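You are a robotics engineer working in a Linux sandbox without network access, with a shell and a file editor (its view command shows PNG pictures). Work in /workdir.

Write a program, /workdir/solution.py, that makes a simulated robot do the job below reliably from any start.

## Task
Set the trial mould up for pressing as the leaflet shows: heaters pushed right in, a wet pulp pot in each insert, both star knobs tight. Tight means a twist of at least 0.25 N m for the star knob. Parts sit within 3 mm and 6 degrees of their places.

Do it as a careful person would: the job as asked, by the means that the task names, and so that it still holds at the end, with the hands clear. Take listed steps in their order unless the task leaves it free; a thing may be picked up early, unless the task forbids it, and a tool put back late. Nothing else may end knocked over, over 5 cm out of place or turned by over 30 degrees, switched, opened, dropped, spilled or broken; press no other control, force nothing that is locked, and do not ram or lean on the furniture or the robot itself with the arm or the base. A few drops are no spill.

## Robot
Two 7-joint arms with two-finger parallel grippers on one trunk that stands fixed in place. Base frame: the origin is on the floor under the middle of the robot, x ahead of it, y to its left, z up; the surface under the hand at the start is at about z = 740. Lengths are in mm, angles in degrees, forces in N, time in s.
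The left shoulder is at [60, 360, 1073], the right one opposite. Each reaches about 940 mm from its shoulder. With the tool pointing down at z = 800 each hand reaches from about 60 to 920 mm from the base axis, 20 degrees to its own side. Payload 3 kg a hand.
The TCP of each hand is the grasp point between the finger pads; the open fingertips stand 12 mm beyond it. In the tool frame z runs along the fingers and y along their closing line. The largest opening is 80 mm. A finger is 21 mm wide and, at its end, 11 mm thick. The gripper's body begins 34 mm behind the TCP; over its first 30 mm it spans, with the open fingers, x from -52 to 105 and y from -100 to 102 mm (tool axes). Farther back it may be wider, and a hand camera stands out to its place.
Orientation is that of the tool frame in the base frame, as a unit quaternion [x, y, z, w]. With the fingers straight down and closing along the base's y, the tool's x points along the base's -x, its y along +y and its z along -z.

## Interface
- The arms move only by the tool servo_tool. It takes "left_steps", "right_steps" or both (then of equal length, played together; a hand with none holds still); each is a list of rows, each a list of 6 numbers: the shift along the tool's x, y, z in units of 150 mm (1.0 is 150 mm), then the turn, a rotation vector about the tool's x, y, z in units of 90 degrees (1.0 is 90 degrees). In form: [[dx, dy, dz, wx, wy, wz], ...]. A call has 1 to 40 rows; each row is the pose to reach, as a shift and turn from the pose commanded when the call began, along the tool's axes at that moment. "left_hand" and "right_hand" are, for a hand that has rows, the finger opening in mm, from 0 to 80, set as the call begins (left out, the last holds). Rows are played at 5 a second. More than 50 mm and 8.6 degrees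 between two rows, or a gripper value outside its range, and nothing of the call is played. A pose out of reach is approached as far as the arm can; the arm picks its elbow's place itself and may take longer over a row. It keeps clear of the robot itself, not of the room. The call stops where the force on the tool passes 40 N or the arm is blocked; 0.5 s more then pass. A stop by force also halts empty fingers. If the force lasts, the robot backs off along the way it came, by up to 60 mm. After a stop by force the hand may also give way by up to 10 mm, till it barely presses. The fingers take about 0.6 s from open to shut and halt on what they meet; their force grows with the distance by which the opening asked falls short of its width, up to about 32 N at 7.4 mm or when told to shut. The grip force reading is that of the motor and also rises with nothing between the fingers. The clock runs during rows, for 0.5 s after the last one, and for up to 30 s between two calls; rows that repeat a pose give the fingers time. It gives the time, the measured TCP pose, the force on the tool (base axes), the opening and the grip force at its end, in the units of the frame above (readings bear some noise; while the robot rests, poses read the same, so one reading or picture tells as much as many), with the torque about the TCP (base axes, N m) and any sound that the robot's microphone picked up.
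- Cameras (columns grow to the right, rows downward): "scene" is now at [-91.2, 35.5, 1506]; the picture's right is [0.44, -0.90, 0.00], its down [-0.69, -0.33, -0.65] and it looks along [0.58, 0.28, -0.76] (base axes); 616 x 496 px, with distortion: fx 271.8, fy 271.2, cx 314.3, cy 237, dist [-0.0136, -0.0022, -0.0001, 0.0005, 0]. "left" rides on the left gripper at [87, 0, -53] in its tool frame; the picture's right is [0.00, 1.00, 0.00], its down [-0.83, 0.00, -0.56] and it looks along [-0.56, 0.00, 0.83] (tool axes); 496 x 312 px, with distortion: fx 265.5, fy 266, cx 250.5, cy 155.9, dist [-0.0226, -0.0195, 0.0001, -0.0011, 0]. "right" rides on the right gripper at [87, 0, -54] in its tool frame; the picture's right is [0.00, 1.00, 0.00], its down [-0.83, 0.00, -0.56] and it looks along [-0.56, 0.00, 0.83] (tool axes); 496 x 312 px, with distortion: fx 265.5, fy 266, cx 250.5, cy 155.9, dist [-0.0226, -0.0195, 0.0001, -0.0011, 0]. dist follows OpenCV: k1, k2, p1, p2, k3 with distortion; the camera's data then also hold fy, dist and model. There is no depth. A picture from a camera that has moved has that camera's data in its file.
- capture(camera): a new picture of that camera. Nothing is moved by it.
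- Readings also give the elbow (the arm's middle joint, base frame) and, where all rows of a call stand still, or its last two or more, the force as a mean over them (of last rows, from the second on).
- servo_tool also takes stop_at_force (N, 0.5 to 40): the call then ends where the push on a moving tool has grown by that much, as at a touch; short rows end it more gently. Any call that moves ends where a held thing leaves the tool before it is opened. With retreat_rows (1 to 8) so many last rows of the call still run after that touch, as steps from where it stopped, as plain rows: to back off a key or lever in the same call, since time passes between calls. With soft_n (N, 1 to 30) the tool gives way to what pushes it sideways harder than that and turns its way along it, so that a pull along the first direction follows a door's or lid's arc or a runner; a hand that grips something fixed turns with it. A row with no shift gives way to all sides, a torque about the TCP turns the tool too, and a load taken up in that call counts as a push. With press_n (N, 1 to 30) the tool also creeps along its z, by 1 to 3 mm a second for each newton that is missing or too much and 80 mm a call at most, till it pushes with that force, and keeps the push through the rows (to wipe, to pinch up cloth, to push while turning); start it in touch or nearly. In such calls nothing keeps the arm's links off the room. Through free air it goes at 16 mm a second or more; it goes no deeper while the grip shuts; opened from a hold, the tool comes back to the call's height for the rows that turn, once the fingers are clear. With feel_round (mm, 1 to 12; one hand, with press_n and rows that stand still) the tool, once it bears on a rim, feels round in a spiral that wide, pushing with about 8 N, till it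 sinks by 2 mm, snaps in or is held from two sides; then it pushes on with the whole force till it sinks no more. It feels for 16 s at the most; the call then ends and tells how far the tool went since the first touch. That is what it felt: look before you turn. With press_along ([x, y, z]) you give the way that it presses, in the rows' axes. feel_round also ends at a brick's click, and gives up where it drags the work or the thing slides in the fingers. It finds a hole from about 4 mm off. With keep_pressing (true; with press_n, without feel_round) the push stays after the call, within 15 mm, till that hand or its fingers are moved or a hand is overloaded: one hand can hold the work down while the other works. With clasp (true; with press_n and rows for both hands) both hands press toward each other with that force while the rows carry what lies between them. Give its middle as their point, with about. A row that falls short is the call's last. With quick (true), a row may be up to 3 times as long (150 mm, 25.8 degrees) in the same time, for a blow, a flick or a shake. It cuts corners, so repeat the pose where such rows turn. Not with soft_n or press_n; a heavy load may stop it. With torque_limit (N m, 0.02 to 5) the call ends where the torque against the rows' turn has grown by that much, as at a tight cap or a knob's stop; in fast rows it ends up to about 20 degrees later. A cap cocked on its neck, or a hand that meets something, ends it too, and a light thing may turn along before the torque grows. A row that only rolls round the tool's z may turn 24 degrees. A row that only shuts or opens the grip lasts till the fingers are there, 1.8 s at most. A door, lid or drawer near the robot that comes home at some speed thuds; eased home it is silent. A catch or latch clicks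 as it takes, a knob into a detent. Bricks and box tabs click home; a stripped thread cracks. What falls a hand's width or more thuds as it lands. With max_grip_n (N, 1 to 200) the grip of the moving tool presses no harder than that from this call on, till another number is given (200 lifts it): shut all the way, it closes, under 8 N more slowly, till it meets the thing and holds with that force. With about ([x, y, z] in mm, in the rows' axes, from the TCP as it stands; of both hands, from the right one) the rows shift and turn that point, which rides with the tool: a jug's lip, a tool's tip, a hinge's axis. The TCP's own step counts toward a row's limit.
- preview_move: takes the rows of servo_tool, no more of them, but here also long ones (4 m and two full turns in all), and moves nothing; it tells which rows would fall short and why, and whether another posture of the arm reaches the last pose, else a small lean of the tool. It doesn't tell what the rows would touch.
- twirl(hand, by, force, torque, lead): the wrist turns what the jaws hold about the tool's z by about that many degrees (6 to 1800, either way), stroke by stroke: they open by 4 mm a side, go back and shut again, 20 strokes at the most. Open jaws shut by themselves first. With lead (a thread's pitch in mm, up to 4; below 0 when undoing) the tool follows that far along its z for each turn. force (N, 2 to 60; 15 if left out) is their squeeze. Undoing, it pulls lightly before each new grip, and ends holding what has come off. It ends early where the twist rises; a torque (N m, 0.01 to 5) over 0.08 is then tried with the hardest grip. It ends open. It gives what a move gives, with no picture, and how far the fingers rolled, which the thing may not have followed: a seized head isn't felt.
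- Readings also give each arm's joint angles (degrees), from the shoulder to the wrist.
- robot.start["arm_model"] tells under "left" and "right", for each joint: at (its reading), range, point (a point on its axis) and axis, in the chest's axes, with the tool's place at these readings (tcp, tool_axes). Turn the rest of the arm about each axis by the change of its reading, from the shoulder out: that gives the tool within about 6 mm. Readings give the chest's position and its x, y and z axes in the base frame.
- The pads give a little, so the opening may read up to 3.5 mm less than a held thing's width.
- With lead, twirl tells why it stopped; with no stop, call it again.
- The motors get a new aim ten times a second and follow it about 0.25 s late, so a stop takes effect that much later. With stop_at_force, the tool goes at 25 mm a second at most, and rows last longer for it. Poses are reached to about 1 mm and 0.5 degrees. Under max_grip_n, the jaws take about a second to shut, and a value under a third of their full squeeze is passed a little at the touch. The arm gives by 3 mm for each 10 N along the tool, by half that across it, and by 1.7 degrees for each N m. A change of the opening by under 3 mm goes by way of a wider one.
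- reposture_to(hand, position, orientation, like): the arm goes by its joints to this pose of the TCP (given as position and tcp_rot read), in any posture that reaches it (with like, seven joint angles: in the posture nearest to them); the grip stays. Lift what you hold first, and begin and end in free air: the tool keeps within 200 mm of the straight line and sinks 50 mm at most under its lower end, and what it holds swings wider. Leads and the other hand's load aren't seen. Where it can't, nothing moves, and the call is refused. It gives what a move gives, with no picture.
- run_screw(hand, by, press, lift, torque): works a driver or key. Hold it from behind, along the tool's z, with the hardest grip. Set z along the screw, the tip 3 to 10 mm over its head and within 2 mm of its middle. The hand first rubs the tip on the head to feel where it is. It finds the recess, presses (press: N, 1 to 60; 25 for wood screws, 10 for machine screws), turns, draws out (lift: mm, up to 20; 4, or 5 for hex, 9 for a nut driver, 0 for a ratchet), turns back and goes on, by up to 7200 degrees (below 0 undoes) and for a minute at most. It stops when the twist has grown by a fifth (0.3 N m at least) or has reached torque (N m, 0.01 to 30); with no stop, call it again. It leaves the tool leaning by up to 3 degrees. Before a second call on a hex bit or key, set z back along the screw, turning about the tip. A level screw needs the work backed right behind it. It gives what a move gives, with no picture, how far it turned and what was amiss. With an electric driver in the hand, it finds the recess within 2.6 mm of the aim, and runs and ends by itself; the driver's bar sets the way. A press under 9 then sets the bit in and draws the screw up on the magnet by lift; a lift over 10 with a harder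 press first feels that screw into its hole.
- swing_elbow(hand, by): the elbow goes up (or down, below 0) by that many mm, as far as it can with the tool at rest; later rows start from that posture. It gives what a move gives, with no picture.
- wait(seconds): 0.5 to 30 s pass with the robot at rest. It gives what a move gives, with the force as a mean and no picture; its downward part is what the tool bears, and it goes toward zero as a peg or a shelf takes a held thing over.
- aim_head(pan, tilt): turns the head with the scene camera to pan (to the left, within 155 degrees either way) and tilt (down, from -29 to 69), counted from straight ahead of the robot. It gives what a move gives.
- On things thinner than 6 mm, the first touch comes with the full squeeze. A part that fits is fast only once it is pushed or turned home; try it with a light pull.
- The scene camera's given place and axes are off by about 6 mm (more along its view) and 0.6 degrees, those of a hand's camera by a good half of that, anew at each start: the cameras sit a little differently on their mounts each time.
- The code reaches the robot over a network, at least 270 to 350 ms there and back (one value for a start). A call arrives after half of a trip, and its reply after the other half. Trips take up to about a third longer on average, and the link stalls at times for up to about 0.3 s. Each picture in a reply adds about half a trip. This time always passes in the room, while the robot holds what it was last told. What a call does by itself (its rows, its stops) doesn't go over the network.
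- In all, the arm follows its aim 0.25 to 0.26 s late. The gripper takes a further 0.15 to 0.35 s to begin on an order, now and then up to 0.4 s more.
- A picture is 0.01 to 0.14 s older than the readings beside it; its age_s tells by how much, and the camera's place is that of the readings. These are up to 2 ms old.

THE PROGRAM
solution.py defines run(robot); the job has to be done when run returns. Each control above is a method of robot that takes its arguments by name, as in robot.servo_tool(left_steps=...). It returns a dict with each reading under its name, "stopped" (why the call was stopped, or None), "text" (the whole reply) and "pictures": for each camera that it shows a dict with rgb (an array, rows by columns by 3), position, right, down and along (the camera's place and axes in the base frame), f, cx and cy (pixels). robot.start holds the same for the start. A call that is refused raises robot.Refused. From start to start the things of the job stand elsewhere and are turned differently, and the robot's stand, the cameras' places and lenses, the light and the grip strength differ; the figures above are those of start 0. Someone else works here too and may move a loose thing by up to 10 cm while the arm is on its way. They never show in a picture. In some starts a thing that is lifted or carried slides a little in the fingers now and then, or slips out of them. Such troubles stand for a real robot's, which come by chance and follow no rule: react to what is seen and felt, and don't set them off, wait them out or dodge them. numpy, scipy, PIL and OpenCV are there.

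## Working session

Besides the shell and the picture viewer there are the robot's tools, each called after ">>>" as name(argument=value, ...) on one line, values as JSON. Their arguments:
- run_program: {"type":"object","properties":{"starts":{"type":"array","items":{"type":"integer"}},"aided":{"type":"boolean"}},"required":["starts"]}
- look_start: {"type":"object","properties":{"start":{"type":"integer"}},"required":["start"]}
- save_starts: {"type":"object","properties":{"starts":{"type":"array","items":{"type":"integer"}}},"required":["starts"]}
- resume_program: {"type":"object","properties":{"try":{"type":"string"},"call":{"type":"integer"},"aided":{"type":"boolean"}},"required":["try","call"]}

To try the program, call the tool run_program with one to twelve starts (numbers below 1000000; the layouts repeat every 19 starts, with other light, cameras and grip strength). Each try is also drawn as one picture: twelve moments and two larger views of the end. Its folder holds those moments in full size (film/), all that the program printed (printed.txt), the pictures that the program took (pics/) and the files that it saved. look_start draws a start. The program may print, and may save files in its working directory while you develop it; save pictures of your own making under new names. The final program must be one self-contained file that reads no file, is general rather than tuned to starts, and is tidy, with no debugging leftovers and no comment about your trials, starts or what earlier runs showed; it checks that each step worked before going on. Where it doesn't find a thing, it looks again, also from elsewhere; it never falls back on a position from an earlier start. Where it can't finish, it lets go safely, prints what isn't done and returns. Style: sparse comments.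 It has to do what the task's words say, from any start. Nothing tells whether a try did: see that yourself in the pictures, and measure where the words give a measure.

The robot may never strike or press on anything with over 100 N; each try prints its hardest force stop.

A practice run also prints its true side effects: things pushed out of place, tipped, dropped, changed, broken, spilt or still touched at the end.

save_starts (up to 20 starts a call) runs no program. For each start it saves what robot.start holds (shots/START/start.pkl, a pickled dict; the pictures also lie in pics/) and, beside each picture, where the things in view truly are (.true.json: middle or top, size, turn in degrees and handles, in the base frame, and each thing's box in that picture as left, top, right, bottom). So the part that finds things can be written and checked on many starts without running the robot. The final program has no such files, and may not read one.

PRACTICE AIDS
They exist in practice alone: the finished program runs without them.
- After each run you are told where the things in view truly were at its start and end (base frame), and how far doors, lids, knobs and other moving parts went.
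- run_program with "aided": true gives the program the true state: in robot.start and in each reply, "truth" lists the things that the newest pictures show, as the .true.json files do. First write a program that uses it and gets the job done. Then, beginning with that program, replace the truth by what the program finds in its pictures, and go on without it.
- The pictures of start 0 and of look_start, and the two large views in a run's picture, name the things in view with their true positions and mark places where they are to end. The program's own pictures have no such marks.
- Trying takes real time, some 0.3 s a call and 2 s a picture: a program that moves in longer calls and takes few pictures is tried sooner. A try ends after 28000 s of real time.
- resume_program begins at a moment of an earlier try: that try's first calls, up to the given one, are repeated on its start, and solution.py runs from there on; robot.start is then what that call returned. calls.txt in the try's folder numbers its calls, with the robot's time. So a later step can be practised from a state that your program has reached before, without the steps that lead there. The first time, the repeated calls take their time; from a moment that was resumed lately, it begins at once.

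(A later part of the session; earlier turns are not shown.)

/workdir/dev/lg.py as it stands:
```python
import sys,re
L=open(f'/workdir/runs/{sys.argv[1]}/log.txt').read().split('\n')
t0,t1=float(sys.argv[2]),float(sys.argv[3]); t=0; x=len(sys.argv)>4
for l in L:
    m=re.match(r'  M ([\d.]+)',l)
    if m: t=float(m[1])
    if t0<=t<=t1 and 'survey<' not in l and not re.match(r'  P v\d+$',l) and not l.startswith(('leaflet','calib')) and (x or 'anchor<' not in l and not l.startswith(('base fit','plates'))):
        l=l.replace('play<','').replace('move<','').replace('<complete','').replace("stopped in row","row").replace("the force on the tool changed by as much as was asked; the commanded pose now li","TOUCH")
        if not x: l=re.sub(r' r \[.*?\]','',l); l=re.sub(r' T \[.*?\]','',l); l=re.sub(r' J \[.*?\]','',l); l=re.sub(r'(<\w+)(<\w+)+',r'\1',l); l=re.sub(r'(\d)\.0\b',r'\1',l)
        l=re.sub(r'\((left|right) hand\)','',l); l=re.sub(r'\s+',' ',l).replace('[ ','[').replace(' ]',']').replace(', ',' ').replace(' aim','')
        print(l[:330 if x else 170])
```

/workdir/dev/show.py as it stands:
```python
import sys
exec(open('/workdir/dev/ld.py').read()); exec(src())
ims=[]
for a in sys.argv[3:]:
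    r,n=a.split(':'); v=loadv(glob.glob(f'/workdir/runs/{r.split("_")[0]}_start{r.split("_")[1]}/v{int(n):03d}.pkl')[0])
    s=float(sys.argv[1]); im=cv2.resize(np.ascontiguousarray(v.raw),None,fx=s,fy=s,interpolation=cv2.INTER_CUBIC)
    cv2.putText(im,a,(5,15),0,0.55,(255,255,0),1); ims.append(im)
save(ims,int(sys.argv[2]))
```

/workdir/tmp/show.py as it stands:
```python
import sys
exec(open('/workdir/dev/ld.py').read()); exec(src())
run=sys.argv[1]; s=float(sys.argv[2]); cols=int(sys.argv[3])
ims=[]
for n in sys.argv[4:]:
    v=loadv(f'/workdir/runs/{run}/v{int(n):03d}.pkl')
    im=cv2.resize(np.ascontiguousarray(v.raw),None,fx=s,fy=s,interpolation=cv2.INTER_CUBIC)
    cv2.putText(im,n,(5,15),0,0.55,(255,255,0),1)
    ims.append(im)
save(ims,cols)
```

```bash
cd /workdir; python3 dev/lg.py 052_start94 95 510 | grep -v "view_base\|misplaced\|park" | cut -c1-165
```

```text
 M 97.2 l touch<fit_heater [477.6 314. 767.8] 0 0 0 d [0.8 -0.1 -1.5] F [-0.3 -1.4 -0.8] w 16.7 38.2 
 M 99.1 l set_fingers<release [477.6 314. 767.8] 0 0 0 d [0.7 0. -1.5] F [-0.5 -0.1 -0.6] w 35.7 0.2 
 M 100.7 l glide<fit_heater [445.6 313.9 773.] 0 0 0 d [0.1 0.7 -0.1] F [0.1 -0.6 -0.4] w 35.7 0 
 M 102.6 l set_fingers<fit_heater [445.6 313.9 773.] 0 0 0 d [-0.1 0.7 -0.2] F [-0.4 -0.8 0.8] w 0 29 
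 M 106 l touch<push_heater [475.6 314. 773.] 0 0 0 d [-7.1 1.4 -0.1] F [-16.5 -0.2 2.1] w 0 30 
 M 107.4 l glide<push_heater [461.6 313.9 773.] 0 0 0 d [-0.5 -0.1 0.8] F [0.1 0 0.5] w 0 29.4 
 M 108.9 l glide<rise [461.6 313.9 815.] 0 0 0 d [0.1 1.2 0.6] F [0.8 0.1 -0.2] w 0 29.4 
STEP 1 heater (-63 0 764)
jutting 0
grasp left heater [482.77 -22.98 767.5 22. -0.01 0.] 0 10
 M 117.3 l travel<pick [482.8 -23. 815.5] 22 -0 0 d [0.4 -1. 1.5] F [-0.1 0.3 0.3] w 36 0.1 
 P v017 heater [517 -9 764] y-68 t90 cradle [519 -8 752] y-68 t0
sight heater [482.94 -24.22 763.99] [0.17 -1.24 -0.] 0.67 [21.76 0.02 0.]
grasp left heater [482.94 -24.22 767.49 21.76 -0. 0.] 0 10
 M 122.5 l pick<fetch [482.9 -24.2 805.9] 22 0 0 d [0.6 0.7 0.5] F [-0.4 -0.1 0.1] w 36 0 
 M 125.2 l touch<pick [482.9 -24.2 767.5] 22 0 0 d [0.5 -0.9 -0.5] F [1.3 -0.5 0] w 36 0.1 
 M 127.5 l grip<pick [482.9 -24.2 767.5] 22 0 0 d [0.2 -0.8 -0.4] F [0.6 0.9 -0.3] w 16.7 37.5 
 P v018 heater [517 -10 764] y-68 t91 cradle [520 -9 752] y-68 t0
 M 130.4 l travel<present [490.6 250. 900.] 0 0 0 d [-6.8 -216.7 -87.7] F [-0.3 1.8 0.5] w 0.2 29.5 ['row 8 : the held thing left the tool; the commanded pose is now
SETBACK the heater slipped from the fingers
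 M 131.9 l glide<rise [483.8 33.3 862.3] 17 0 -0 d [-0.3 -1.5 0.1] F [0.1 -0.7 -0.7] w 0.2 28.8 
 P v019 insert [411 434 760] y-1 t0
 P v021 lp pot [510 429 756] y-120 t0
 P v022 r knob [521 -164 749] y146 t0
BENCH [554.23 249.39 0.] -0 [('heater' [506 -77 764] 22 0 0) ('heater' [476 -26 749] 8 2 0) ('sensor' [455 131 740] 0 0 0) ('insert' [410 434 740] 0 0 0) ('insert' [
STEP 1 heater (-63 0 764)
jutting 0
grasp left heater [505.53 -77.28 767.5 22.02 -0. 0.] 0 3
 M 226.4 l travel<pick [505.5 -77.3 815.5] 22 -0 0 d [0.5 -1.5 -2.] F [0 0.5 0.7] w 35.9 0 
 P v034 heater [539 -64 764] y-68 t90
sight heater [505.32 -78.58 763.98] [-0.21 -1.3 -0.02] 0.65 [22.07 0.03 0.]
grasp left heater [505.32 -78.58 767.48 22.07 -0. 0.] 0 2
 M 231.4 l pick<fetch [505.3 -78.6 805.9] 22 0 0 d [1. -0. -1.] F [-0.9 0.3 -0.2] w 35.9 0.1 
 M 234.1 l touch<pick [505.3 -78.6 767.5] 22 0 0 d [-0.3 -0.4 1.2] F [0.6 -0.4 -0.3] w 35.9 0 
 M 236.2 l grip<pick [505.3 -78.6 767.5] 22 0 0 d [-0.4 -0.2 1.2] F [-0.3 0.7 0.1] w 16.6 37.6 
 P v035 heater [539 -64 764] y-68 t90
 M 240.6 l travel<present [490.5 249.4 900.] -0 0 0 d [5.2 -144.1 -34.5] F [0.4 0.8 1.1] w 0 29.7 ['row 15 : the held thing left the tool; the commanded pose is now 
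SETBACK the heater slipped from the fingers
 M 242 l glide<rise [495.7 105.3 915.5] 10 -0 -0 d [1.1 -0.8 -2.7] F [0.4 -0.6 0.5] w 0 29.8 
 P v038 d base [555 250 794] y-90 t0
 P v040 sleeve [670 227 758] y4 t0
 P v042 e rest [661 577 758] y-101 t0
 P v044 lp pot [501 549 756] y-99 t0
 P v045 heater [511 -12 765] y-72 t101 cradle [520 -9 752] y-68 t0
BENCH [553.43 249.91 0.] 0.1 [('heater' [496 37 764] 2 0 0) ('heater' [476 -21 764] 17 0 0) ('sensor' [454 131 740] 0 0 0) ('insert' [397 511 740] 0 0 0) ('insert' [
STEP 1 heater (-63 0 764)
jutting 0
grasp left heater [475.94 -20.54 767.5 17.44 0.01 0.] 0 6
 M 331.7 l travel<pick [475.9 -20.5 815.5] 17 0 0 d [1.2 -0.4 -0.9] F [-0.6 -0.7 0] w 36.2 0.1 
 P v051 heater [511 -12 765] y-72 t101
sight heater [478.16 -20.85 757.08] [2.22 -0.31 -6.92] 0.62 [14.72 -10.46 0.]
grasp left heater [477.54 -21.01 760.53 14.72 10.46 0.] 0 26
 M 336.8 l travel<pick [469.1 -23.2 807.7] 15 10 0 d [1.1 -1.1 0.6] F [-0.4 0 0.4] w 36.2 0.1 
 P v052 heater [511 -12 765] y-72 t101
sight heater [479.16 -21.14 757.17] [1. -0.29 0.09] 0.61 [14.73 -10.72 0.]
grasp left heater [478.53 -21.31 760.61 14.73 10.72 0.] 0 1
 M 341.9 l pick<fetch [471.6 -23.1 798.3] 15 11 0 d [0.8 0. 0.4] F [0.3 0.2 0.2] w 36.2 0 
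 M 344.9 l touch<pick [478.5 -21.3 760.6] 15 11 0 d [-0.6 -0.5 0.7] F [0.5 -0.3 1.4] w 36.2 0.6 ['row 9 : TOUCH']
 M 347 l grip<pick [478.4 -21.3 761.4] 15 11 0 d [-0.5 -0.6 -0.1] F [0.8 -0.1 0] w 16.5 38 
 P v053 heater [511 -12 765] y-72 t100 cradle [520 -9 752] y-68 t0
 M 353.5 l travel<present [490.9 249.5 900.] 0 0 0 d [-0.1 1.8 2.1] F [0 0.2 -0.9] w 16.5 38 
 P v054 heater [524 251 899] y-90 t90
 M 356.6 l travel<fit_heater [412.3 249.5 803.3] 0 0 0 d [-0.8 1. 0.9] F [-0.4 -0.4 -0.1] w 16.5 37.7 
 M 359 l touch<fit_heater [412.3 249.5 768.3] 0 0 0 d [0.4 -0.4 -0.] F [0 0.1 -1.3] w 16.5 37.6 
 M 360.1 l glide<fit_heater [415.3 249.5 768.3] 0 0 0 d [0.3 -0.1 -0.5] F [-0.4 0.2 -0.3] w 16.5 37.7 
 M 363.1 l touch<fit_heater [434.3 249.5 768.3] 0 0 0 d [0.2 1.6 -0.2] F [0.4 0.4 -2.2] w 16.5 37.7 
poke 0 (0 0)
 M 365.9 l touch<fit_heater [478.3 249.6 768.3] 0 0 0 d [-0.5 -0.1 0.3] F [-0.4 1.7 -3.4] w 16.5 38.7 
 M 367.8 l set_fingers<release [478.3 249.6 768.3] 0 0 0 d [-0.2 -0.4 0.6] F [-0.8 -0.4 -0.4] w 35.4 0.1 
 M 369.5 l glide<fit_heater [446.9 249.5 773.] 0 0 0 d [0.9 0.9 -0.1] F [0.9 -0.3 -0.3] w 35.4 0.1 
 M 371.3 l set_fingers<fit_heater [446.9 249.5 773.] 0 0 0 d [1. 0.9 -0.1] F [0.3 -0.5 0.1] w 0.1 29.2 
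 M 375 l touch<push_heater [476.9 249.6 773.] 0 0 0 d [-8.7 -0.1 -2.4] F [-0.9 0.1 -0.1] w 0.1 29 ['row 13 : the force on the tool changed by as much as was asked; t
 M 376.4 l glide<push_heater [454.2 249.6 773.] 0 0 0 d [0.4 1. 0.1] F [-0.9 0.2 -0.2] w 0.1 29.5 
 M 377.9 l glide<rise [454.2 249.6 815.] 0 0 0 d [2.4 0.6 0.8] F [-0.1 0.2 -1] w 0.1 29.4 
STEP 2 heater (-63 -64 764)
grasp right sensor [454.15 131.13 768. 50. -0. 0.] 0 21
 M 396.2 r travel<pick [454.2 131.1 816.] 50 0 0 d [-1.2 0.7 1.] F [0.4 0.5 -0.6] w 35.8 0 
 P v056 sensor [456 131 759] y-162 t0
sight sensor [454.31 129.38 740.] [0.16 -1.74 0.] 0.93 [0. 0. 0.]
grasp right sensor [454.31 129.38 768. 50. -0. 0.] 0 15
 M 401.1 r pick<clear_lane [454.3 129.4 806.4] 50 0 0 d [0.1 2.6 1.] F [0.1 0.4 0.4] w 35.8 0.1 
 M 403.7 r touch<pick [454.3 129.4 768.] 50 0 0 d [0.1 -0.1 -0.3] F [-0.2 0.2 -0.2] w 35.8 0 
 M 405.8 r grip<pick [454.3 129.4 768.] 50 0 0 d [0.1 -0.1 -0.2] F [-0.9 0.4 -0.4] w 14 38.2 
 P v057 sensor [456 131 759] y-162 t0
set down sensor [632. 64. 767.86 95. 0. 0.] [632. 64. 740.] 95 0
 M 411.5 r travel<set_down [632. 64. 812.9] 95 0 0 d [0.7 -0.1 0.] F [-0.2 0.2 0.8] w 14 37.7 
 M 415.3 r touch<set_down [632. 64. 761.9] 95 0 0 d [-0.5 0.1 6.4] F [0.5 0.1 1.3] w 14 38.3 ['row 15 : the force on the tool changed by as much as was asked; the co
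 M 417.2 r set_fingers<release [632. 64. 768.3] 95 0 0 d [0.1 0.3 -0.1] F [0.2 -0.1 0.6] w 36 0 
 M 418.8 r glide<set_down [632. 64. 816.3] 95 0 0 d [-0.8 0.6 -0.1] F [0.5 -0.1 0] w 36 0.1 
jutting 0
grasp right heater [497.5 40.89 772.44 -6.2 -5.31 21.91] 0 34
 M 424.4 r travel<pick [500. 22.7 816.8] -6 -5 22 d [-0.2 0.7 1.9] F [-0.8 -0.5 -0.2] w 36 0 
 P v058 heater [529 41 767] y-97 t81 cradle [520 -9 752] y-68 t0
sight heater [503.15 46.2 764.] [5.83 3.98 -5.21] 0.44 [-8.71 0. 0.]
grasp right heater [502.95 44.9 767.24 -8.71 -0. 22.] 0 45
 M 428.9 r pick<fetch [500.8 30.7 802.8] -9 0 22 d [0.5 -0.6 -0.1] F [-0.3 0 -0.5] w 36 0.1 
 M 431.3 r touch<pick [503. 44.9 767.2] -9 0 22 d [-0.7 -4.5 13.1] F [0 -0.8 0] w 36 0 ['row 8 : the force on the tool changed by as much as was asked; the commanded
SETBACK grasp failed
 M 432.8 r glide<pick [500.2 27.1 811.7] -9 0 22 d [-0.2 -0.8 0.1] F [-0.2 0 -0.5] w 36 0.1 
grasp right heater [502.95 44.9 767.24 -8.71 -0. 22.] 0 80
 M 435.6 r travel<pick [500.2 27.1 811.7] -9 0 22 d [-0.4 0.7 0.6] F [0.3 0.4 0.3] w 36 0 
 P v059 heater [529 41 767] y-98 t81 cradle [520 -9 752] y-68 t0
sight heater [505.23 45.86 764.] [2.08 -0.34 0.01] 0.41 [-7.7 0. 0.]
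grasp right heater [505.06 44.56 767.25 -7.7 -0. 22.] 0 85
 M 440.5 r pick<fetch [503.1 30.3 802.9] -8 0 22 d [1.5 0.6 -1.5] F [-0.1 0.1 -0.6] w 36 0 
 M 442.9 r touch<pick [505.1 44.6 767.2] -8 0 22 d [-0.8 -4.7 13.2] F [-0.1 0.3 0.9] w 36 0 ['row 8 : the force on the tool changed by as much as was asked; the comm
SETBACK grasp failed
 M 444.3 r glide<pick [502.6 26.7 811.8] -8 0 22 d [-0.4 -0. -1.5] F [0.3 0.4 -0.2] w 36 0.1 
grasp right heater [503.73 45.39 767.13 -7.7 24. 12.] 24 102
 M 447.9 r travel<pick [483.2 39. 810.] -8 24 12 d [-1.9 -0.3 0.8] F [-1.2 -0.3 0] w 36 0 
 M 451.4 r glide<rise [483.2 39. 920.] -8 24 12 d [0.9 -0.8 -0.7] F [-0.2 0.5 0.1] w 36 0.1 
sight heater [513.94 41.73 749.] [8.71 -4.13 -15.] 0.61 [-4.85 2. 0.]
grasp right heater [513.16 41.79 755.55 175.15 -13. 0.] -15 359
 M 461.2 r travel<pick [499.5 42.2 833.3] 148 -8 2 d [0.4 0.9 0.5] F [0.1 -1 -0.3] w 36 0.1 
 M 463.2 r travel<pick [502.4 42.7 802.3] 175 -13 0 d [-1.2 0.6 0.8] F [-0.2 0 0.1] w 36 0 
 P v062 heater [529 41 767] y-98 t81
sight heater [495.76 44.19 771.84] [-18.18 2.46 22.84] 0.64 [-4.61 9.74 0.]
grasp right heater [496.2 42.84 775.04 -8.52 -10.49 21.67] 0 59
 M 471.6 r travel<pick [502.3 26.4 866.9] 12 -11 19 d [1.1 -0.8 -0.7] F [0.3 0.7 -0.8] w 36 0.1 
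 M 473.2 r travel<pick [502.3 24.3 818.9] -9 -10 22 d [0.6 0.3 -1.] F [0.2 0.3 -1.4] w 36 0 
 P v063 heater [529 41 767] y-98 t81 cradle [520 -9 752] y-68 t0
sight heater [496.61 45.15 769.09] [0.84 0.95 -2.76] 0.67 [-5. 7.93 0.]
grasp right heater [496.94 43.8 772.3 -8.19 -8.55 21.78] 0 40
 M 478.1 r pick<fetch [500.6 29. 807.6] -8 -9 22 d [0.2 -0.3 -0.9] F [0.4 -0.9 -0.2] w 36 0.2 
 M 480.6 r touch<pick [496.9 43.8 772.3] -8 -9 22 d [0.8 -4.1 8.7] F [0.3 -0.4 -0.3] w 36 0 ['row 8 : the force on the tool changed by as much as was asked; the comm
SETBACK grasp failed
 M 482.1 r glide<pick [501.5 25.4 816.4] -8 -9 22 d [0.7 0.6 0.] F [0.4 -0.1 -0.4] w 36 0 
grasp right heater [496.36 45.17 772.58 -5. 4.07 0.] 12 80
 M 485.5 r travel<pick [493. 45.5 820.5] -5 4 0 d [0. 0. 0.1] F [0.1 -0.5 0.1] w 36 0.1 
 P v064 heater [529 41 767] y-98 t81
sight heater [498.77 42.71 767.93] [2.16 -2.43 -1.16] 0.55 [-4.85 7.84 0.]
grasp right heater [498.51 42.73 771.42 -4.85 4.16 0.] 12 87
 M 489.5 r pick<fetch [495.7 43. 809.7] -5 4 0 d [0.6 -0.3 0.4] F [-0.8 0.9 -0.4] w 36 0 
 M 492.2 r touch<pick [498.5 42.7 771.4] -5 4 0 d [-0.7 -1.2 0.6] F [-0.8 0.3 0.2] w 36 0 
 M 494.3 r grip<pick [498.5 42.7 771.4] -5 4 0 d [-0.7 -0.9 0.9] F [0.2 -0.5 0.9] w 24.5 38.5 
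 M 496.1 r set_fingers<grip [498.5 42.7 771.4] -5 4 0 d [-0.7 -1. 0.9] F [1 -0.7 1] w 36.3 0 
SETBACK grasp failed
 M 497.7 r glide<pick [495. 43. 819.3] -5 4 0 d [-0. -1.3 0.] F [-0.3 -0.4 0.1] w 36.3 0.1 
grasp right heater [499.17 41.95 771.32 -6.51 -8.02 11.89] 0 75
 M 500.1 r travel<pick [504.7 31.5 817.8] -7 -8 12 d [-0.5 1.6 0.5] F [-0.3 0.2 0.3] w 36.3 0 
 P v065 heater [529 42 767] y-99 t81 cradle [520 -8 752] y-68 t0
sight heater [496.89 46.9 767.39] [-1.88 4.19 -0.54] 0.69 [-5.65 7.75 0.]
grasp right heater [497.19 45.56 770.6 -8.77 -8.35 21.79] 0 97
 M 505.1 r travel<pick [501.4 27.1 814.7] -9 -8 22 d [0.7 -0.6 0.7] F [0.3 -0.3 0] w 36.3 0.1 
 P v066 heater [529 42 767] y-99 t81 cradle [520 -8 752] y-68 t0
sight heater [501.16 46.83 765.9] [4.28 -0.07 -1.49] 0.55 [-7.03 4.36 0.]
SETBACK the heater can't be taken up
 M 509.6 r glide<rise [501.4 27.1 864.7] -9 -8 22 d [0.1 0.2 -1.5] F [-0.6 -0.4 0] w 36.3 0.1 
```

```bash
cd /workdir && python3 dev/lg.py 052_start94 510 970 | grep -v "view_base\|misplaced\|park" | cut -c1-165 | grep -v "^ P v.*\(pot\|knob\|sleeve\)" | head -120; python3 dev/show.py 1.6 2 052_94:58 052_94:64 052_94:62 052_94:66
```

```text
 P v069 heater [527 314 764] y-90 t90
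 P v074 sensor [631 67 759] y-117 t0
 P v076 heater [529 42 767] y-99 t81
 P v077 insert [383 669 760] y38 t0
BENCH [553.69 249.51 0.] 0 [('heater' [495 44 764] -5 0 0) ('sensor' [629 66 740] 0 0 0) ('insert' [383 670 740] 0 0 0) ('insert' [409 434 740] 0 0 0) ('insert' [396
STEP 2 heater (-63 -64 764)
 P v080 heater [527 250 764] y-90 t90
jutting 0
grasp left heater [495.14 42.92 767.42 -4.87 -0. 12.] 0 21
 M 597.4 l travel<pick [494.3 33. 814.4] -5 -0 12 d [0. 1.8 -1.5] F [0.3 -0.3 0.4] w 36 0.1 
 P v082 heater [529 42 767] y-99 t81
sight heater [501.09 46.05 765.32] [5.89 2.4 1.32] 0.53 [-6.63 4.44 0.]
grasp left heater [500.55 45.39 768.72 -7.57 7.46 11.96] 12 114
 M 601.5 l pick<fetch [494.6 38.2 806.] -8 7 12 d [-1. -0.1 0.1] F [0 -0.7 0.4] w 36 0.1 
 M 604.1 l touch<pick [500.5 45.4 768.7] -8 7 12 d [-1.8 -1.8 7.1] F [1.4 0.1 -0.4] w 35.9 0.2 ['row 9 : TOUCH']
SETBACK grasp failed
 M 605.8 l glide<pick [493.1 36.4 815.3] -8 7 12 d [0.2 0.1 1.3] F [1 0.6 -0.3] w 36 0.1 
grasp left heater [500.45 46.12 768.76 -186.63 -10.56 0.] -15 95
 M 613.3 l travel<pick [491.9 45.9 831.2] -166 -8 1 d [0.7 1.3 1.6] F [0.6 -0.3 -0.3] w 36 0.2 
 M 614.9 l travel<pick [491.7 47.1 815.9] -187 -11 0 d [-0.2 -2.2 0.8] F [0.5 -1 0] w 36 0.1 
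 P v083 heater [529 42 767] y-99 t81
sight heater [495.63 43.71 772.04] [-5.46 -2.34 6.72] 0.56 [-3. 8.75 0.]
grasp left heater [496.11 42.95 775.42 -4.85 -8.95 11.86] 0 96
 M 623.8 l travel<pick [501.5 34.2 848.3] -25 -9 11 d [-0.1 1.1 -0.3] F [-0.3 -0.1 -0.8] w 36 0 
 M 625.8 l travel<pick [502.7 32.6 821.8] -5 -9 12 d [-0.5 -1. -0.2] F [0.4 0.6 -0.6] w 36 0.1 
 P v084 heater [529 42 767] y-99 t81 cradle [520 -8 752] y-68 t0
sight heater [495.5 44.47 770.83] [-0.13 0.77 -1.2] 0.69 [-5.37 8.64 0.]
grasp left heater [495.86 43.12 774.04 -8.85 -9.31 21.74] 0 91
 M 630.2 l travel<pick [500.8 24.6 818.] -9 -9 22 d [-1.1 0.3 -0.3] F [0.2 0.1 0] w 36 0 
 P v085 heater [529 42 767] y-99 t81 cradle [520 -8 752] y-68 t0
sight heater [495.61 45.86 770.51] [0.11 1.39 -0.32] 0.64 [-5.53 8.34 0.]
grasp left heater [495.95 44.51 773.73 -8.88 -8.99 21.76] 0 82
 M 634.4 l pick<fetch [499.7 29.7 809.] -9 -9 22 d [1.1 -1.2 1.6] F [0.8 0.5 0.3] w 36 0.1 
 M 637 l touch<pick [495.9 44.5 773.7] -9 -9 22 d [2.2 -3.4 6.2] F [1 -0.4 1.1] w 35.7 0.2 ['row 9 : TOUCH']
SETBACK grasp failed
 M 638.6 l glide<pick [500.6 26. 817.8] -9 -9 22 d [-1.2 0. 1.9] F [0.2 0.1 1.4] w 35.8 0.1 
grasp left heater [494.67 45.95 773.88 -5.53 15.66 0.] 24 84
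 M 642.2 l travel<pick [481.8 47.2 820.1] -6 16 0 d [0.2 -0.2 -0.7] F [-0.5 -0.2 0.4] w 35.8 0.1 
sight heater [502.68 43.86 766.2] [7.08 -2.01 -4.31] 0.5 [-5.66 7.53 0.]
grasp left heater [501.7 43.96 769.56 -5.66 16.47 0.] 24 105
 M 647.5 l pick<fetch [490.9 45. 806.4] -6 16 0 d [-0.8 0.6 1.5] F [0 0.9 0.6] w 35.8 0.1 
 M 650.4 l touch<pick [501.7 44. 769.6] -6 16 0 d [-0.9 -0.7 2.7] F [-0.2 0.6 0.5] w 35.8 0.2 ['row 9 : TOUCH']
 M 652.4 l grip<pick [500.9 44. 772.3] -6 16 0 d [-0.8 -0.3 -0.4] F [0.7 -1.3 1.8] w 16.9 37.8 
 P v087 heater [530 41 768] y-110 t79
set down heater [360. 48. 754.18 -50.66 24. 0.] [362.08 45.46 748.87] -50.65625810243049 0
 M 658.7 l travel<set_down [360. 48. 799.2] -51 24 0 d [0.3 -0.4 0.4] F [0.5 -0.3 -0.4] w 16.9 38.3 
 M 662.5 l touch<set_down [360. 48. 748.2] -51 24 0 d [0.8 -0.2 7.7] F [-0.7 0.5 0] w 16.9 38.2 ['row 15 : the force on the tool changed by as much as was asked; the
 M 664.3 l set_fingers<release [360. 48. 755.9] -51 24 0 d [0.8 -0.2 0.] F [0.1 -0.2 0.7] w 36.1 0 
 M 666 l glide<set_down [350.7 59.3 800.8] -51 24 0 d [-1.2 1.1 -1.5] F [0.7 -0.2 -0.4] w 36.1 0.2 
grasp left heater [362.08 45.46 753.5 -50.66 -0. 0.] 0 2
 M 669.3 l travel<pick [362.1 45.5 801.5] -51 0 0 d [-1.4 -1.5 0.3] F [-0.1 -0.1 -0.3] w 36.1 0.1 
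 P v088 heater [379 25 748] y-144 t88
sight heater [356.01 51.99 748.99] [-6.07 6.53 0.12] 0.76 [-50.43 2.02 0.]
grasp left heater [356.09 51.9 753.86 -50.43 -2.02 0.] 0 9
 M 672.8 l pick<fetch [356.9 50.9 792.2] -50 -2 0 d [-0.3 1.2 -0.6] F [0.4 0.3 -0.4] w 36.1 0.1 
 M 675.5 l touch<pick [356.1 51.9 753.9] -50 -2 0 d [0.2 0.7 0.3] F [0.5 0.2 0.5] w 36.1 0.1 
 M 677.7 l grip<pick [356.1 51.9 753.9] -50 -2 0 d [0.2 0.6 0.4] F [0 -0.3 -0.1] w 16.2 37.6 
 P v089 heater [379 25 748] y-144 t88
 M 682.4 l travel<present [490.9 185.6 900.] 0 0 0 d [3. -0.5 0.5] F [-0.5 0.2 -1.6] w 16.2 37.7 
 P v090 heater [528 186 896] y-91 t89
 M 685.6 l travel<fit_heater [412.2 185. 804.2] 0 0 0 d [0.5 0.3 -0.7] F [-0.8 -1.3 -0.7] w 16.2 37.9 
 M 688.1 l touch<fit_heater [412.2 185. 769.2] 0 0 0 d [2.3 0.1 0.2] F [0.2 -0.3 -1.6] w 16.2 38 
 M 689.1 l glide<fit_heater [415.2 185. 769.2] 0 0 0 d [0.6 -0.1 0.2] F [1.6 0.5 -0.4] w 16.2 38.1 
 M 691.5 l touch<fit_heater [434.2 185. 769.2] 0 0 0 d [-9.3 0.5 -1.3] F [0.1 -0.1 -0.3] w 16.2 38.4 ['row 7 : TOUCH']
 M 692.7 l glide<fit_heater [418.9 185. 769.2] 0 0 0 d [0.1 -0.1 -0.6] F [0.3 -0.3 -1.1] w 16.2 38.3 
 M 694 l glide<fit_heater [415. 185. 769.2] 0 2 0 d [-1.4 -0.6 0.3] F [0.6 0.5 -1.2] w 16.2 38.3 
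 M 697.2 l touch<fit_heater [434. 185. 769.2] 0 2 0 d [-1.8 0.7 -1.2] F [-0.5 1.7 -3] w 16.2 37.6 
poke 1 (0 1.6)
 M 700.1 l touch<fit_heater [478. 185.1 769.2] 0 2 0 d [-1.8 0.5 -1.2] F [-0.9 3.1 -2.6] w 16.2 37.8 
 M 702.3 l set_fingers<release [478. 185.1 769.2] 0 2 0 d [-1.6 0.5 -1.2] F [0.2 0.4 -0.1] w 35.8 0 
 M 704 l glide<fit_heater [446.4 185.1 773.] 0 0 0 d [-1. -0.8 -0.8] F [-1.1 -0.1 0.1] w 35.8 0.1 
 M 705.9 l set_fingers<fit_heater [446.4 185.1 773.] 0 0 0 d [-0.9 -0.9 -0.8] F [-0.3 -0.2 0.1] w 0.2 29.6 
 M 709.7 l touch<push_heater [476.4 185.1 773.] 0 0 0 d [-7.6 1.1 -0.3] F [-1.8 0.2 -0.1] w 0.2 29.2 ['row 13 : the force on the tool changed by as much as was asked
 M 711.1 l glide<push_heater [454.8 185.1 773.] 0 0 0 d [1.5 0.9 0.7] F [-0.5 1 -0.1] w 0.2 29.7 
 M 712.6 l glide<rise [454.8 185.1 815.] 0 0 0 d [-0.3 -0.4 0.3] F [0.5 0.3 0.5] w 0.2 29.2 
STEP 3 sensor (-38 -32 781)
grasp right sensor [628.97 66.39 768. 100. -0. 0.] 0 5
 M 730.7 r travel<pick [629. 66.4 816.] 100 0 0 d [0.4 -0.5 -1.8] F [-0.1 -0.4 0.5] w 35.9 0 
 P v092 sensor [631 67 759] y-117 t0
sight sensor [632.22 65.47 740.] [3.25 -0.93 0.] 0.82 [0. 0. 0.]
grasp right sensor [632.22 65.47 768. 100. -0. 0.] 0 4
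 M 733.8 r pick<fetch [632.2 65.5 806.4] 100 0 0 d [-0.3 0.2 0.4] F [0.3 0.2 0.5] w 35.9 0 
 M 736.4 r touch<pick [632.2 65.5 768.] 100 0 0 d [-1.1 0.3 -0.4] F [-0.3 0.3 -0.5] w 35.9 0.1 
 M 738.5 r grip<pick [632.2 65.5 768.] 100 0 0 d [-1. 0.2 -0.5] F [-0.4 -0.5 1.1] w 13.8 37.8 
 P v093 sensor [632 67 759] y-116 t0
 M 743 r travel<present [516.2 217.8 900.] 90 0 0 d [-0.7 -0.4 -1.4] F [0 0.1 -0.5] w 13.8 37.7 
 P v094 heater [527 250 764] y-90 t90 heater [527 186 764] y-90 t90 sensor [517 218 892] y-126 t0
 M 747.4 r glide<present [516.6 217.8 828.6] 90 0 0 d [-1.1 1.1 -0.5] F [1.2 0.4 -0.1] w 13.8 37.7 
 M 749.2 r touch<fit_upright [516.6 217.8 801.6] 90 0 0 d [-1. -0.6 16.5] F [-0.3 0.3 -0.2] w 13.8 37.6 ['row 5 : the force on the tool changed by as much as was ask
 M 751 r fit_upright<advance [516.6 217.8 818.1] 90 0 0 d [-1.1 -0.5 -0.2] F [-6.2 -5.1 10.9] w 13.8 38.2 
 M 752.6 r touch<fit_upright [515.5 217.3 801.6] 90 -0 0 d [1.2 1.5 15.6] F [0 0.1 -0.1] w 13.8 38.5 ['row 3 : the force on the tool changed by as much as was asked;
 M 759.4 r fit_upright<advance [515.5 217.3 817.2] 90 -0 0 d [1.1 -0.8 -8.2] F [0 0 0.9] w 13.8 37.9 ['the right tool went since the first touch: [-0.9 -1.9 0.1]' 'r
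 M 761.2 r touch<fit_upright [516.6 216.5 801.6] 90 1 -0 d [-0.3 0.2 7.4] F [-0.1 -1.1 0.8] w 13.8 38 ['row 5 : the force on the tool changed by as much as was asked
 M 763.1 r set_fingers<release [516.6 216.5 809.] 90 1 -0 d [-0.3 0.3 0.] F [0.4 -0.1 -0.4] w 35.5 0.1 
 M 764.9 r glide<rise [516.6 216.5 890.] 90 1 -0 d [-2.2 -1.4 -2.] F [0.6 -0.1 0.3] w 35.5 0.1 
 P v095 heater [527 186 764] y-90 t90
STEP 4 insert (0 -64 780)
grasp left insert [382.62 669.57 770. -90. -0. 0.] 0 1
 M 783.4 l travel<pick [382.6 669.6 818.] -90 0 0 d [-0.6 0.3 -1.2] F [-0.1 -0.6 0.3] w 71.6 0 
 P v096 insert [383 669 760] y38 t0
sight insert [382.71 671.14 740.] [0.09 1.57 0.] 0.98 [0. 0. 0.]
grasp left insert [382.71 671.14 770. -90. -0. 0.] 0 2
 M 786 l pick<fetch [382.7 671.1 808.4] -90 0 0 d [0.8 0.1 0.2] F [0.4 -1 -0.9] w 71.6 0 
 M 788.6 l touch<pick [382.7 671.1 770.] -90 0 0 d [-0. 1. -0.2] F [-0.4 -0.1 -1] w 71.6 0 
 M 790.7 l grip<pick [382.7 671.1 770.] -90 0 0 d [-0.1 0.9 -0.3] F [0.4 0.5 -0.2] w 51.4 37.7 
 P v097 insert [383 669 760] y38 t0
 M 794.4 l travel<present [554.7 186. 900.] -90 0 0 d [-129.7 366.1 -79.4] F [0.6 -0.5 0.7] w 0 19.8 ['row 12 : the held thing left the tool; the commanded pose is n
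SETBACK the insert slipped from the fingers
 M 795.9 l glide<rise [425. 552.1 870.6] -90 0 0 d [-3. 0.4 2.3] F [-0.1 0.7 0.3] w 0 19.6 
 P v098 insert [411 434 760] y-1 t0
BENCH [553.56 249.54 0.] 0 [('insert' [409 433 740] 0 0 0) ('insert' [397 511 740] 0 0 0) ('insert' [397 622 740] 0 0 0) ('pot' [505 687 740] 0 0 0) ('pot' [508 429 
STEP 4 insert (0 -64 780)
 P v110 heater [527 250 764] y-90 t90 heater [527 186 764] y-90 t90 sensor [516 218 800] y-126 t0 d base [555 250 794] y-90 t0
 P v112 heater [527 250 764] y-90 t90 sensor [516 218 800] y-126 t0 d base [555 250 794] y-90 t0
grasp left insert [409.26 433.25 770. -90. -0. 0.] 0 2
 M 885.8 l travel<pick [409.3 433.2 818.] -90 0 0 d [-0.3 -1.1 0.8] F [-0.6 0.4 -0.4] w 71.9 0.1 
 P v113 insert [411 434 760] y-1 t0
sight insert [410.05 435.99 740.] [0.79 2.74 0.] 0.98 [0. 0. 0.]
grasp left insert [410.05 435.99 770. -90. -0. 0.] 0 3
 M 888.6 l pick<fetch [410. 436. 808.4] -90 0 0 d [0.2 -1.2 -0.] F [-1.1 -0.9 0.6] w 71.9 0.1 
```

View /workdir/tmp/m.png

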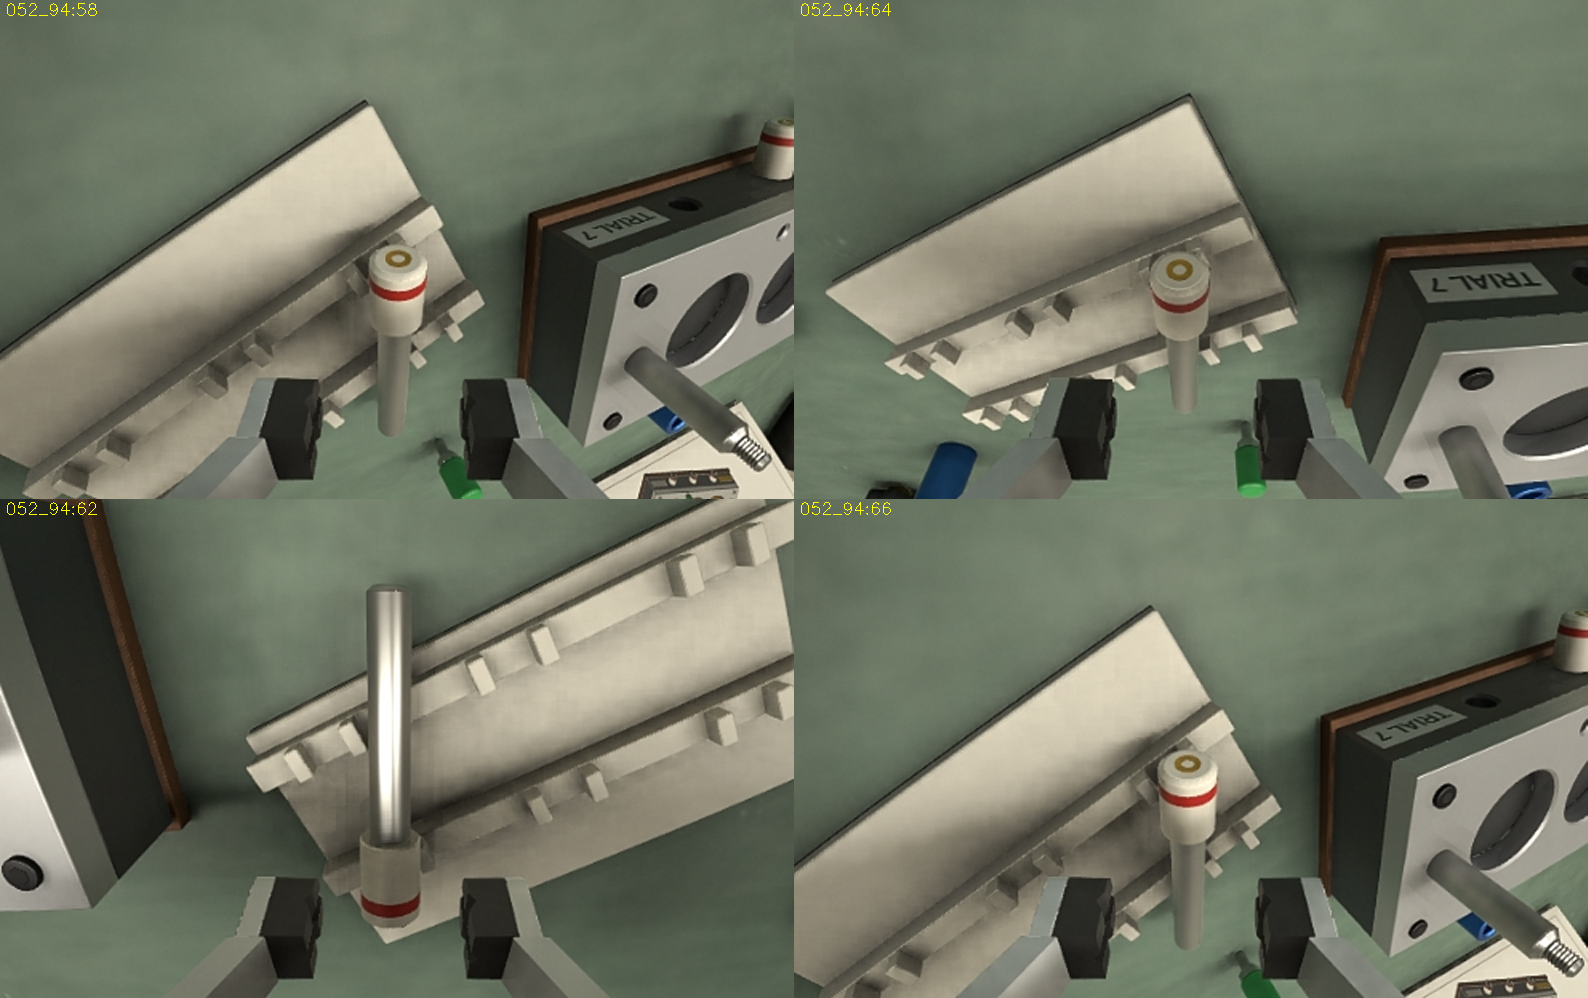

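```bash
cd /workdir && python3 dev/lg.py 052_start92 1190 1230 x | cut -c1-200; python3 dev/lg.py 052_start90 1320 1345 x | cut -c1-200; python3 dev/lg.py 052_start90 800 900 | cut -c1-165
```

```text
 M 1193.6 r travel<park [400. -500. 980.] -0 0 0 d [-1.6 0.4 -0.8] r [0. 0.2 0.] F [-0.5 0.9 0.3] T [-0.07 -0.03 0.04] w 79.5 0.1 J [10 -28 -34 158 -21 48 -7] 
 M 1194.6 l anchor<travel<view_base<review [392. 650. 980.] -0 0 0 d [0.6 -0.9 1.6] r [-0.1 0.1 0.1] F [-0.7 0.3 1.1] T [0.0 -0.02 0.02] w 80.0 0.0 J [-22 -12 -19 146 -5 46 -37] 
 M 1200.0 l travel<view_base [430.7 150.4 895.] -0 0 0 d [1.1 -0.2 -0.7] r [-0.1 0.1 0.1] F [0.0 -0.5 0.1] T [-0.02 -0.01 -0.01] w 80.0 0.1 J [9 -2 21 151 1 30 28] 
base fit [503.75 150.09 0.01 -0.57] 0.94 64
misplaced heater [array([-2.02 -0.62 -0.])]
misplaced heater [array([-1.97 -0.27 0.])]
misplaced heater [array([-1.94 0.27 -0.])]
misplaced sensor [array([-3.79 0.69 0.])]
SETBACK a sensor isn't seen in its seat any more
 M 1203.0 l anchor<travel<view_base<review [430.7 150.4 895.] -0 0 0 d [-0. 0.2 0.8] r [-0.1 0.1 0.2] F [-0.3 0.2 0.1] T [0.03 0.02 0.02] w 80.0 0.1 J [9 -2 21 151 2 30 28] 
 M 1204.7 l travel<view_base [430.2 120.3 895.] -0 0 0 d [-0.8 -0.6 0.1] r [-0.1 0.1 0.2] F [-0.7 -0.2 0.2] T [-0.04 0.0 -0.02] w 80.0 0.0 J [10 0 22 149 0 31 33] 
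 P v092 sensor [466.0 118.0 800.0] y-97 t0
base fit [503.18 149.72 0.09 -0.32] 0.93 64
misplaced heater [array([-1.88 -1.07 -0.])]
misplaced heater [array([-1.81 -0.78 -0.])]
misplaced heater [array([-1.73 -0.37 0.])]
misplaced sensor [array([-3.7  -0.31 0.])]
SETBACK a sensor isn't seen in its seat any more
 M 1207.6 l anchor<travel<view_base<review [430.2 120.3 895.] -0 0 0 d [-0.7 -0.5 0.2] r [-0.1 0.1 0.2] F [0.3 -0.5 0.0] T [-0.03 -0.02 -0.02] w 80.0 0.1 J [10 0 22 149 0 31 33] 
 M 1209.5 l travel<view_base [429.8 180.1 895.] -0 0 0 d [-0.5 0.4 1.5] r [-0.1 0.1 0.1] F [-0.4 -0.4 0.4] T [-0.02 0.01 -0.01] w 80.0 0.0 J [8 -4 19 154 3 30 24] 
base fit [503.43 150.16 0.08 -0.08] 0.9 61
misplaced heater [array([-1.28 -0.23 -0.])]
misplaced heater [array([-1.23 -0.05 -0.])]
misplaced heater [array([-1.19 0.2  -0.])]
misplaced sensor [array([-2.84 1.2  0.])]
SETBACK a sensor isn't seen in its seat any more
 M 1212.5 l travel<view_base [429.5 150.1 895.] -0 0 0 d [-0.9 1.3 -0.2] r [-0.1 0.1 0.] F [-0.2 -1.0 0.1] T [0.01 -0.01 -0.02] w 80.0 0.1 J [9 -2 21 152 2 30 28] 
base fit [502.83 149.95 0.01 -0.76] 0.94 64
misplaced heater [array([-1.74 -0.72 -0.])]
misplaced heater [array([-1.73 -0.16 0.])]
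misplaced heater [array([-1.75 0.44 -0.])]
misplaced sensor [array([-3.82 0.75 0.])]
SETBACK a sensor isn't seen in its seat any more
 M 1215.6 l anchor<travel<view_base<review [429.5 150.1 895.] -0 0 0 d [0.8 0.5 -0.9] r [-0.1 0.1 0.1] F [0.8 -0.3 -0.5] T [0.01 0.04 0.0] w 80.0 0.1 J [28 -2 1 152 0 30 29] 
 M 1217.2 l travel<view_base [429.1 120.1 895.] -0 0 0 d [0.1 0.7 0.5] r [-0.1 0.1 0.1] F [0.0 0.6 -0.9] T [-0.01 -0.01 -0.02] w 80.0 0.0 J [30 0 3 149 0 31 33] 
 P v095 sensor [466.0 118.0 800.0] y-97 t0
base fit [503.81 149.99 0.06 0.1] 0.88 59
misplaced heater [array([-0.39 -0.46 -0.])]
misplaced heater [array([-0.32 -0.32 0.])]
misplaced heater [array([-0.23 -0.08 0.])]
misplaced sensor [array([-1.92 -0.07 0.])]
 M 1224.2 l travel<park [392. 650. 980.] -0 0 0 d [-1.5 1.6 1.5] r [-0.1 0.1 0.1] F [-0.3 -0.7 -1.0] T [-0.04 0.02 -0.01] w 80.0 0.0 J [-3 -14 -39 145 -12 46 -32] 

 M 1322.5 r travel<park [400. -500. 980.] -0 0 0 d [-1. -0.7 -0.3] r [0.1 0.1 -0.1] F [-0.2 -0.6 -1.0] T [-0.01 0.02 -0.03] w 79.9 0.1 J [13 -29 -37 157 -23 49 -5] 
 M 1324.3 l anchor<travel<view_base<review [392. 650. 980.] -0 0 0 d [-0.6 -0.1 0.8] r [0.1 0.1 0.] F [0.0 0.1 0.3] T [0.04 -0.02 0.01] w 80.0 0.1 J [-40 -11 -1 146 0 45 -41] 
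 M 1330.1 l travel<view_base [430.2 100.8 895.] -0 0 0 d [-0.6 -0.8 0.1] r [0.1 0.1 0.1] F [-0.3 0.0 0.3] T [-0.02 -0.02 0.02] w 80.0 0.0 J [-8 2 43 147 -3 32 37] 
base fit [503.83 99.47 0.04 -0.79] 0.9 60
misplaced heater [array([-1.97 -1.95 -0.])]
misplaced heater [array([-1.86 -1.3  -0.])]
misplaced heater [array([-2.08 -0.51 -0.])]
misplaced sensor [array([-4.01 -0.31 0.])]
SETBACK a sensor isn't seen in its seat any more
 M 1333.9 l anchor<travel<view_base<review [430.2 100.8 895.] -0 0 0 d [0.6 0.6 -0.8] r [0.1 0.1 0.1] F [0.0 -0.7 0.0] T [-0.01 -0.04 -0.02] w 80.0 0.1 J [25 2 10 147 -1 32 36] 
 M 1335.6 l travel<view_base [429.9 70.5 895.] -0 0 0 d [-0.7 0.8 1.] r [0.1 0.1 0.] F [0.3 0.4 1.2] T [0.01 0.04 -0.01] w 80.0 0.1 J [26 4 12 143 -2 33 39] 
 P v112 sensor [466.0 69.0 800.0] y-11 t0
base fit [504.37 101.35 0.1 0.2] 0.85 57
misplaced heater [array([-0.69 0.26 -0.])]
misplaced heater [array([-0.55 0.37 -0.])]
misplaced heater [array([-0.81 0.47 -0.])]
misplaced sensor [array([-2.26 0.78 0.])]
 M 1343.2 l travel<park [392. 650. 980.] -0 0 0 d [-1.9 0.6 -0.5] r [0. 0.1 0.] F [0.2 0.6 0.3] T [0.01 0.0 0.01] w 80.0 0.0 J [-2 -14 -39 145 -12 46 -32] 

 M 800.3 r fit_upright<advance [504.7 210.4 842.7] 90 0 0 d [0.4 -1.9 -6.2] F [-2.9 -8.4 3.6] w 24.3 26.3 
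 M 803 r touch<fit_upright [505.1 208.5 815.2] 90 -0 0 d [-0.2 0.2 5.6] F [-0.5 -3.8 1.5] w 24.2 26 ['row 9 : the force on the tool changed by as much as was asked; 
 M 805.4 r set_fingers<release [505.1 208.5 820.8] 90 -0 0 d [-0.2 0.1 0.] F [-0.4 -0.2 -0.2] w 45.1 0.1 
 M 807.1 r glide<rise [505.1 208.5 890.] 90 -0 0 d [-1.1 2.4 -0.1] F [0.5 -0.3 -0.5] w 45.1 0 
 M 810.2 r travel<view_base [504.6 175.6 915.] 90 0 0 d [1. -0.5 -1.2] F [0.1 0 -0.6] w 80 0 
 P v097 heater [477 164 764] y-90 t90 insert [505 164 800] y-66 t0 lp pot [506 164 810] y6 t0 sleeve [505 211 810] y54 t0
misplaced sleeve [array([0.62 -0.73 0.])]
STEP 12 punch plate (0 0 838)
grasp left punch plate [624.91 476.39 773.98 -122.55 2.12 -0.14] 0 3
 M 817.9 r travel<park [400. -500. 980.] -0 0 0 d [0.3 -2.2 -1.] F [-0.7 0.9 0.1] w 80 0 
 M 825.7 l travel<pick [626.5 478.5 843.9] -123 2 -0 d [-1.7 -1. 0.7] F [0.3 0.3 -0.3] w 61.9 0 
 P v098 plate [626 475 763] y-123 t2
sight punch plate [625.09 475.32 779.46] [0.03 -1.26 -1.01] 0.96 [57.33 2.23 0.52]
grasp left punch plate [624.95 475.11 772.97 -122.67 2.23 0.] 0 3
 M 828.3 l pick<fetch [626.1 476.9 828.9] -123 2 0 d [0.9 -0.7 1.8] F [-0.4 0.1 -0.1] w 61.9 0.1 
 M 831.3 l touch<pick [625. 475.1 773.] -123 2 0 d [0.6 -0.2 16.1] F [0.7 -0.3 0.6] w 61.9 0 ['row 11 : the force on the tool changed by as much as was asked; the co
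SETBACK grasp failed
 M 833.2 l glide<pick [626.4 477.4 842.9] -123 2 0 d [0.4 0.7 1.3] F [0 0.4 -0.7] w 61.9 0 
grasp left punch plate [616.86 462.49 773.55 -122.67 2.23 0.] 0 16
 M 835.8 l travel<pick [618.3 464.8 843.5] -123 2 0 d [-0.6 -0.1 0.2] F [0.5 -0.1 0.9] w 61.9 0.1 
 P v099 plate [626 475 763] y-123 t2
sight punch plate [625.48 475.4 779.77] [0.39 0.08 0.31] 0.88 [57.57 2.51 0.18]
grasp left punch plate [617.29 462.51 773.94 -122.43 2.51 0.] 0 17
 M 838.5 l pick<fetch [618.6 464.6 829.9] -122 3 0 d [0.3 -0.4 0.2] F [-0.2 0.3 0.7] w 61.9 0.1 
 M 841.7 l touch<pick [617.3 462.5 773.9] -122 3 0 d [1.8 0.7 16.4] F [0.2 -0.8 0.2] w 61.9 0.1 ['row 11 : the force on the tool changed by as much as was asked; the
SETBACK grasp failed
 M 843.5 l glide<pick [618.9 465.1 843.9] -122 3 0 d [-2.3 -0.8 -1.8] F [0.3 0.7 0.5] w 61.9 0.1 
grasp left punch plate [633.37 487.8 772.62 -122.43 2.51 0.] 0 16
 M 846.4 l travel<pick [635. 490.4 842.6] -122 3 0 d [0.9 -0.2 -1.1] F [-0.2 0.6 -0.7] w 61.9 0 
 P v100 plate [626 475 763] y-123 t2
sight punch plate [626.14 475.19 779.48] [0.66 -0.21 -0.29] 0.95 [57.46 2.35 0.05]
grasp left punch plate [634.06 487.6 772.37 -122.54 2.35 0.] 0 17
 M 849.1 l pick<fetch [635.3 489.5 828.3] -123 2 0 d [-1.3 -0.6 -0.1] F [-0.7 0.2 0.6] w 61.9 0 
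 M 852.5 l touch<pick [634.1 487.6 772.4] -123 2 0 d [0.5 0.5 0.7] F [0.4 -0.9 1.3] w 61.9 0 
 M 855 l grip<pick [634.1 487.6 772.4] -123 2 0 d [0.5 0.6 0.6] F [0.8 0 0.6] w 48.1 25.7 
 P v101 plate [626 475 763] y-123 t2
 M 861.8 l travel<present [504.7 116.1 900.] -90 0 0 d [0.5 0. 0.3] F [0 0.2 -4.8] w 48.1 25.7 
 M 865.2 l glide<present [504.7 116.1 868.] -90 0 0 d [-0.6 -0.4 -0.2] F [0.3 -0.1 -4.5] w 48.1 26 
 M 869 l touch<fit_upright [504.7 116.1 825.] -90 0 0 d [-0.7 -0.4 7.4] F [0.7 -0.8 -3] w 48.1 26.5 ['row 15 : the force on the tool changed by as much as was asked;
 M 870.9 l set_fingers<release [504.7 116.1 832.4] -90 0 0 d [0.9 0. -0.2] F [0.9 -0.2 -0.2] w 61.9 0 
 M 872.3 l glide<rise [504.7 116.1 890.] -90 0 0 d [-0. 2.2 1.7] F [0 -1.2 -0.5] w 61.9 0 
 M 874.8 l travel<view_base [504.7 135.5 915.] -90 0 0 d [1.6 1.4 -0.9] F [-0.1 -0.1 -0.8] w 80 0.1 
 P v102 heater [477 164 764] y-90 t90 insert [505 100 800] y-76 t0 insert [505 164 800] y-66 t0 lp pot [505 100 810] y-95 t0 lp pot [506 164 810] y6 t0 plate [505 10
misplaced punch plate [array([0.22 0.51 -2.05])]
STEP 13 star knob (0 -110 838)
grasp right star knob [393.49 -391.66 754. 90. -0. 0.] 0 1
 M 882.8 l travel<park [392. 650. 980.] -0 0 0 d [2. 0.2 -0.3] F [0.6 -0.3 -0.3] w 80 0.1 
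 M 888.9 r travel<pick [393.5 -391.7 802.] 90 0 0 d [0.9 0.2 -0.4] F [-0.2 -0.9 0.1] w 56.3 0.1 
 P v103 r knob [395 -391 749] y7 t0
sight star knob [395.82 -391.14 740.] [2.33 0.52 0.] 0.97 [0. 0. 0.]
grasp right star knob [395.82 -391.14 754. 90. -0. 0.] 0 2
 M 891.4 r pick<fetch [395.8 -391.1 792.4] 90 0 0 d [0.9 -1.7 -0.8] F [-0.2 -0.2 1.3] w 56.3 0 
 M 894.1 r touch<pick [395.8 -391.1 754.] 90 0 0 d [-0. -0.4 -0.4] F [-0.9 -0.6 0.2] w 56.3 0.1 
 M 896.1 r grip<pick [395.8 -391.1 754.] 90 0 0 d [-0.2 -0.4 -0.4] F [-0.8 -0.2 -0.1] w 36.4 26.1 
 P v104 r knob [395 -391 749] y7 t0
```

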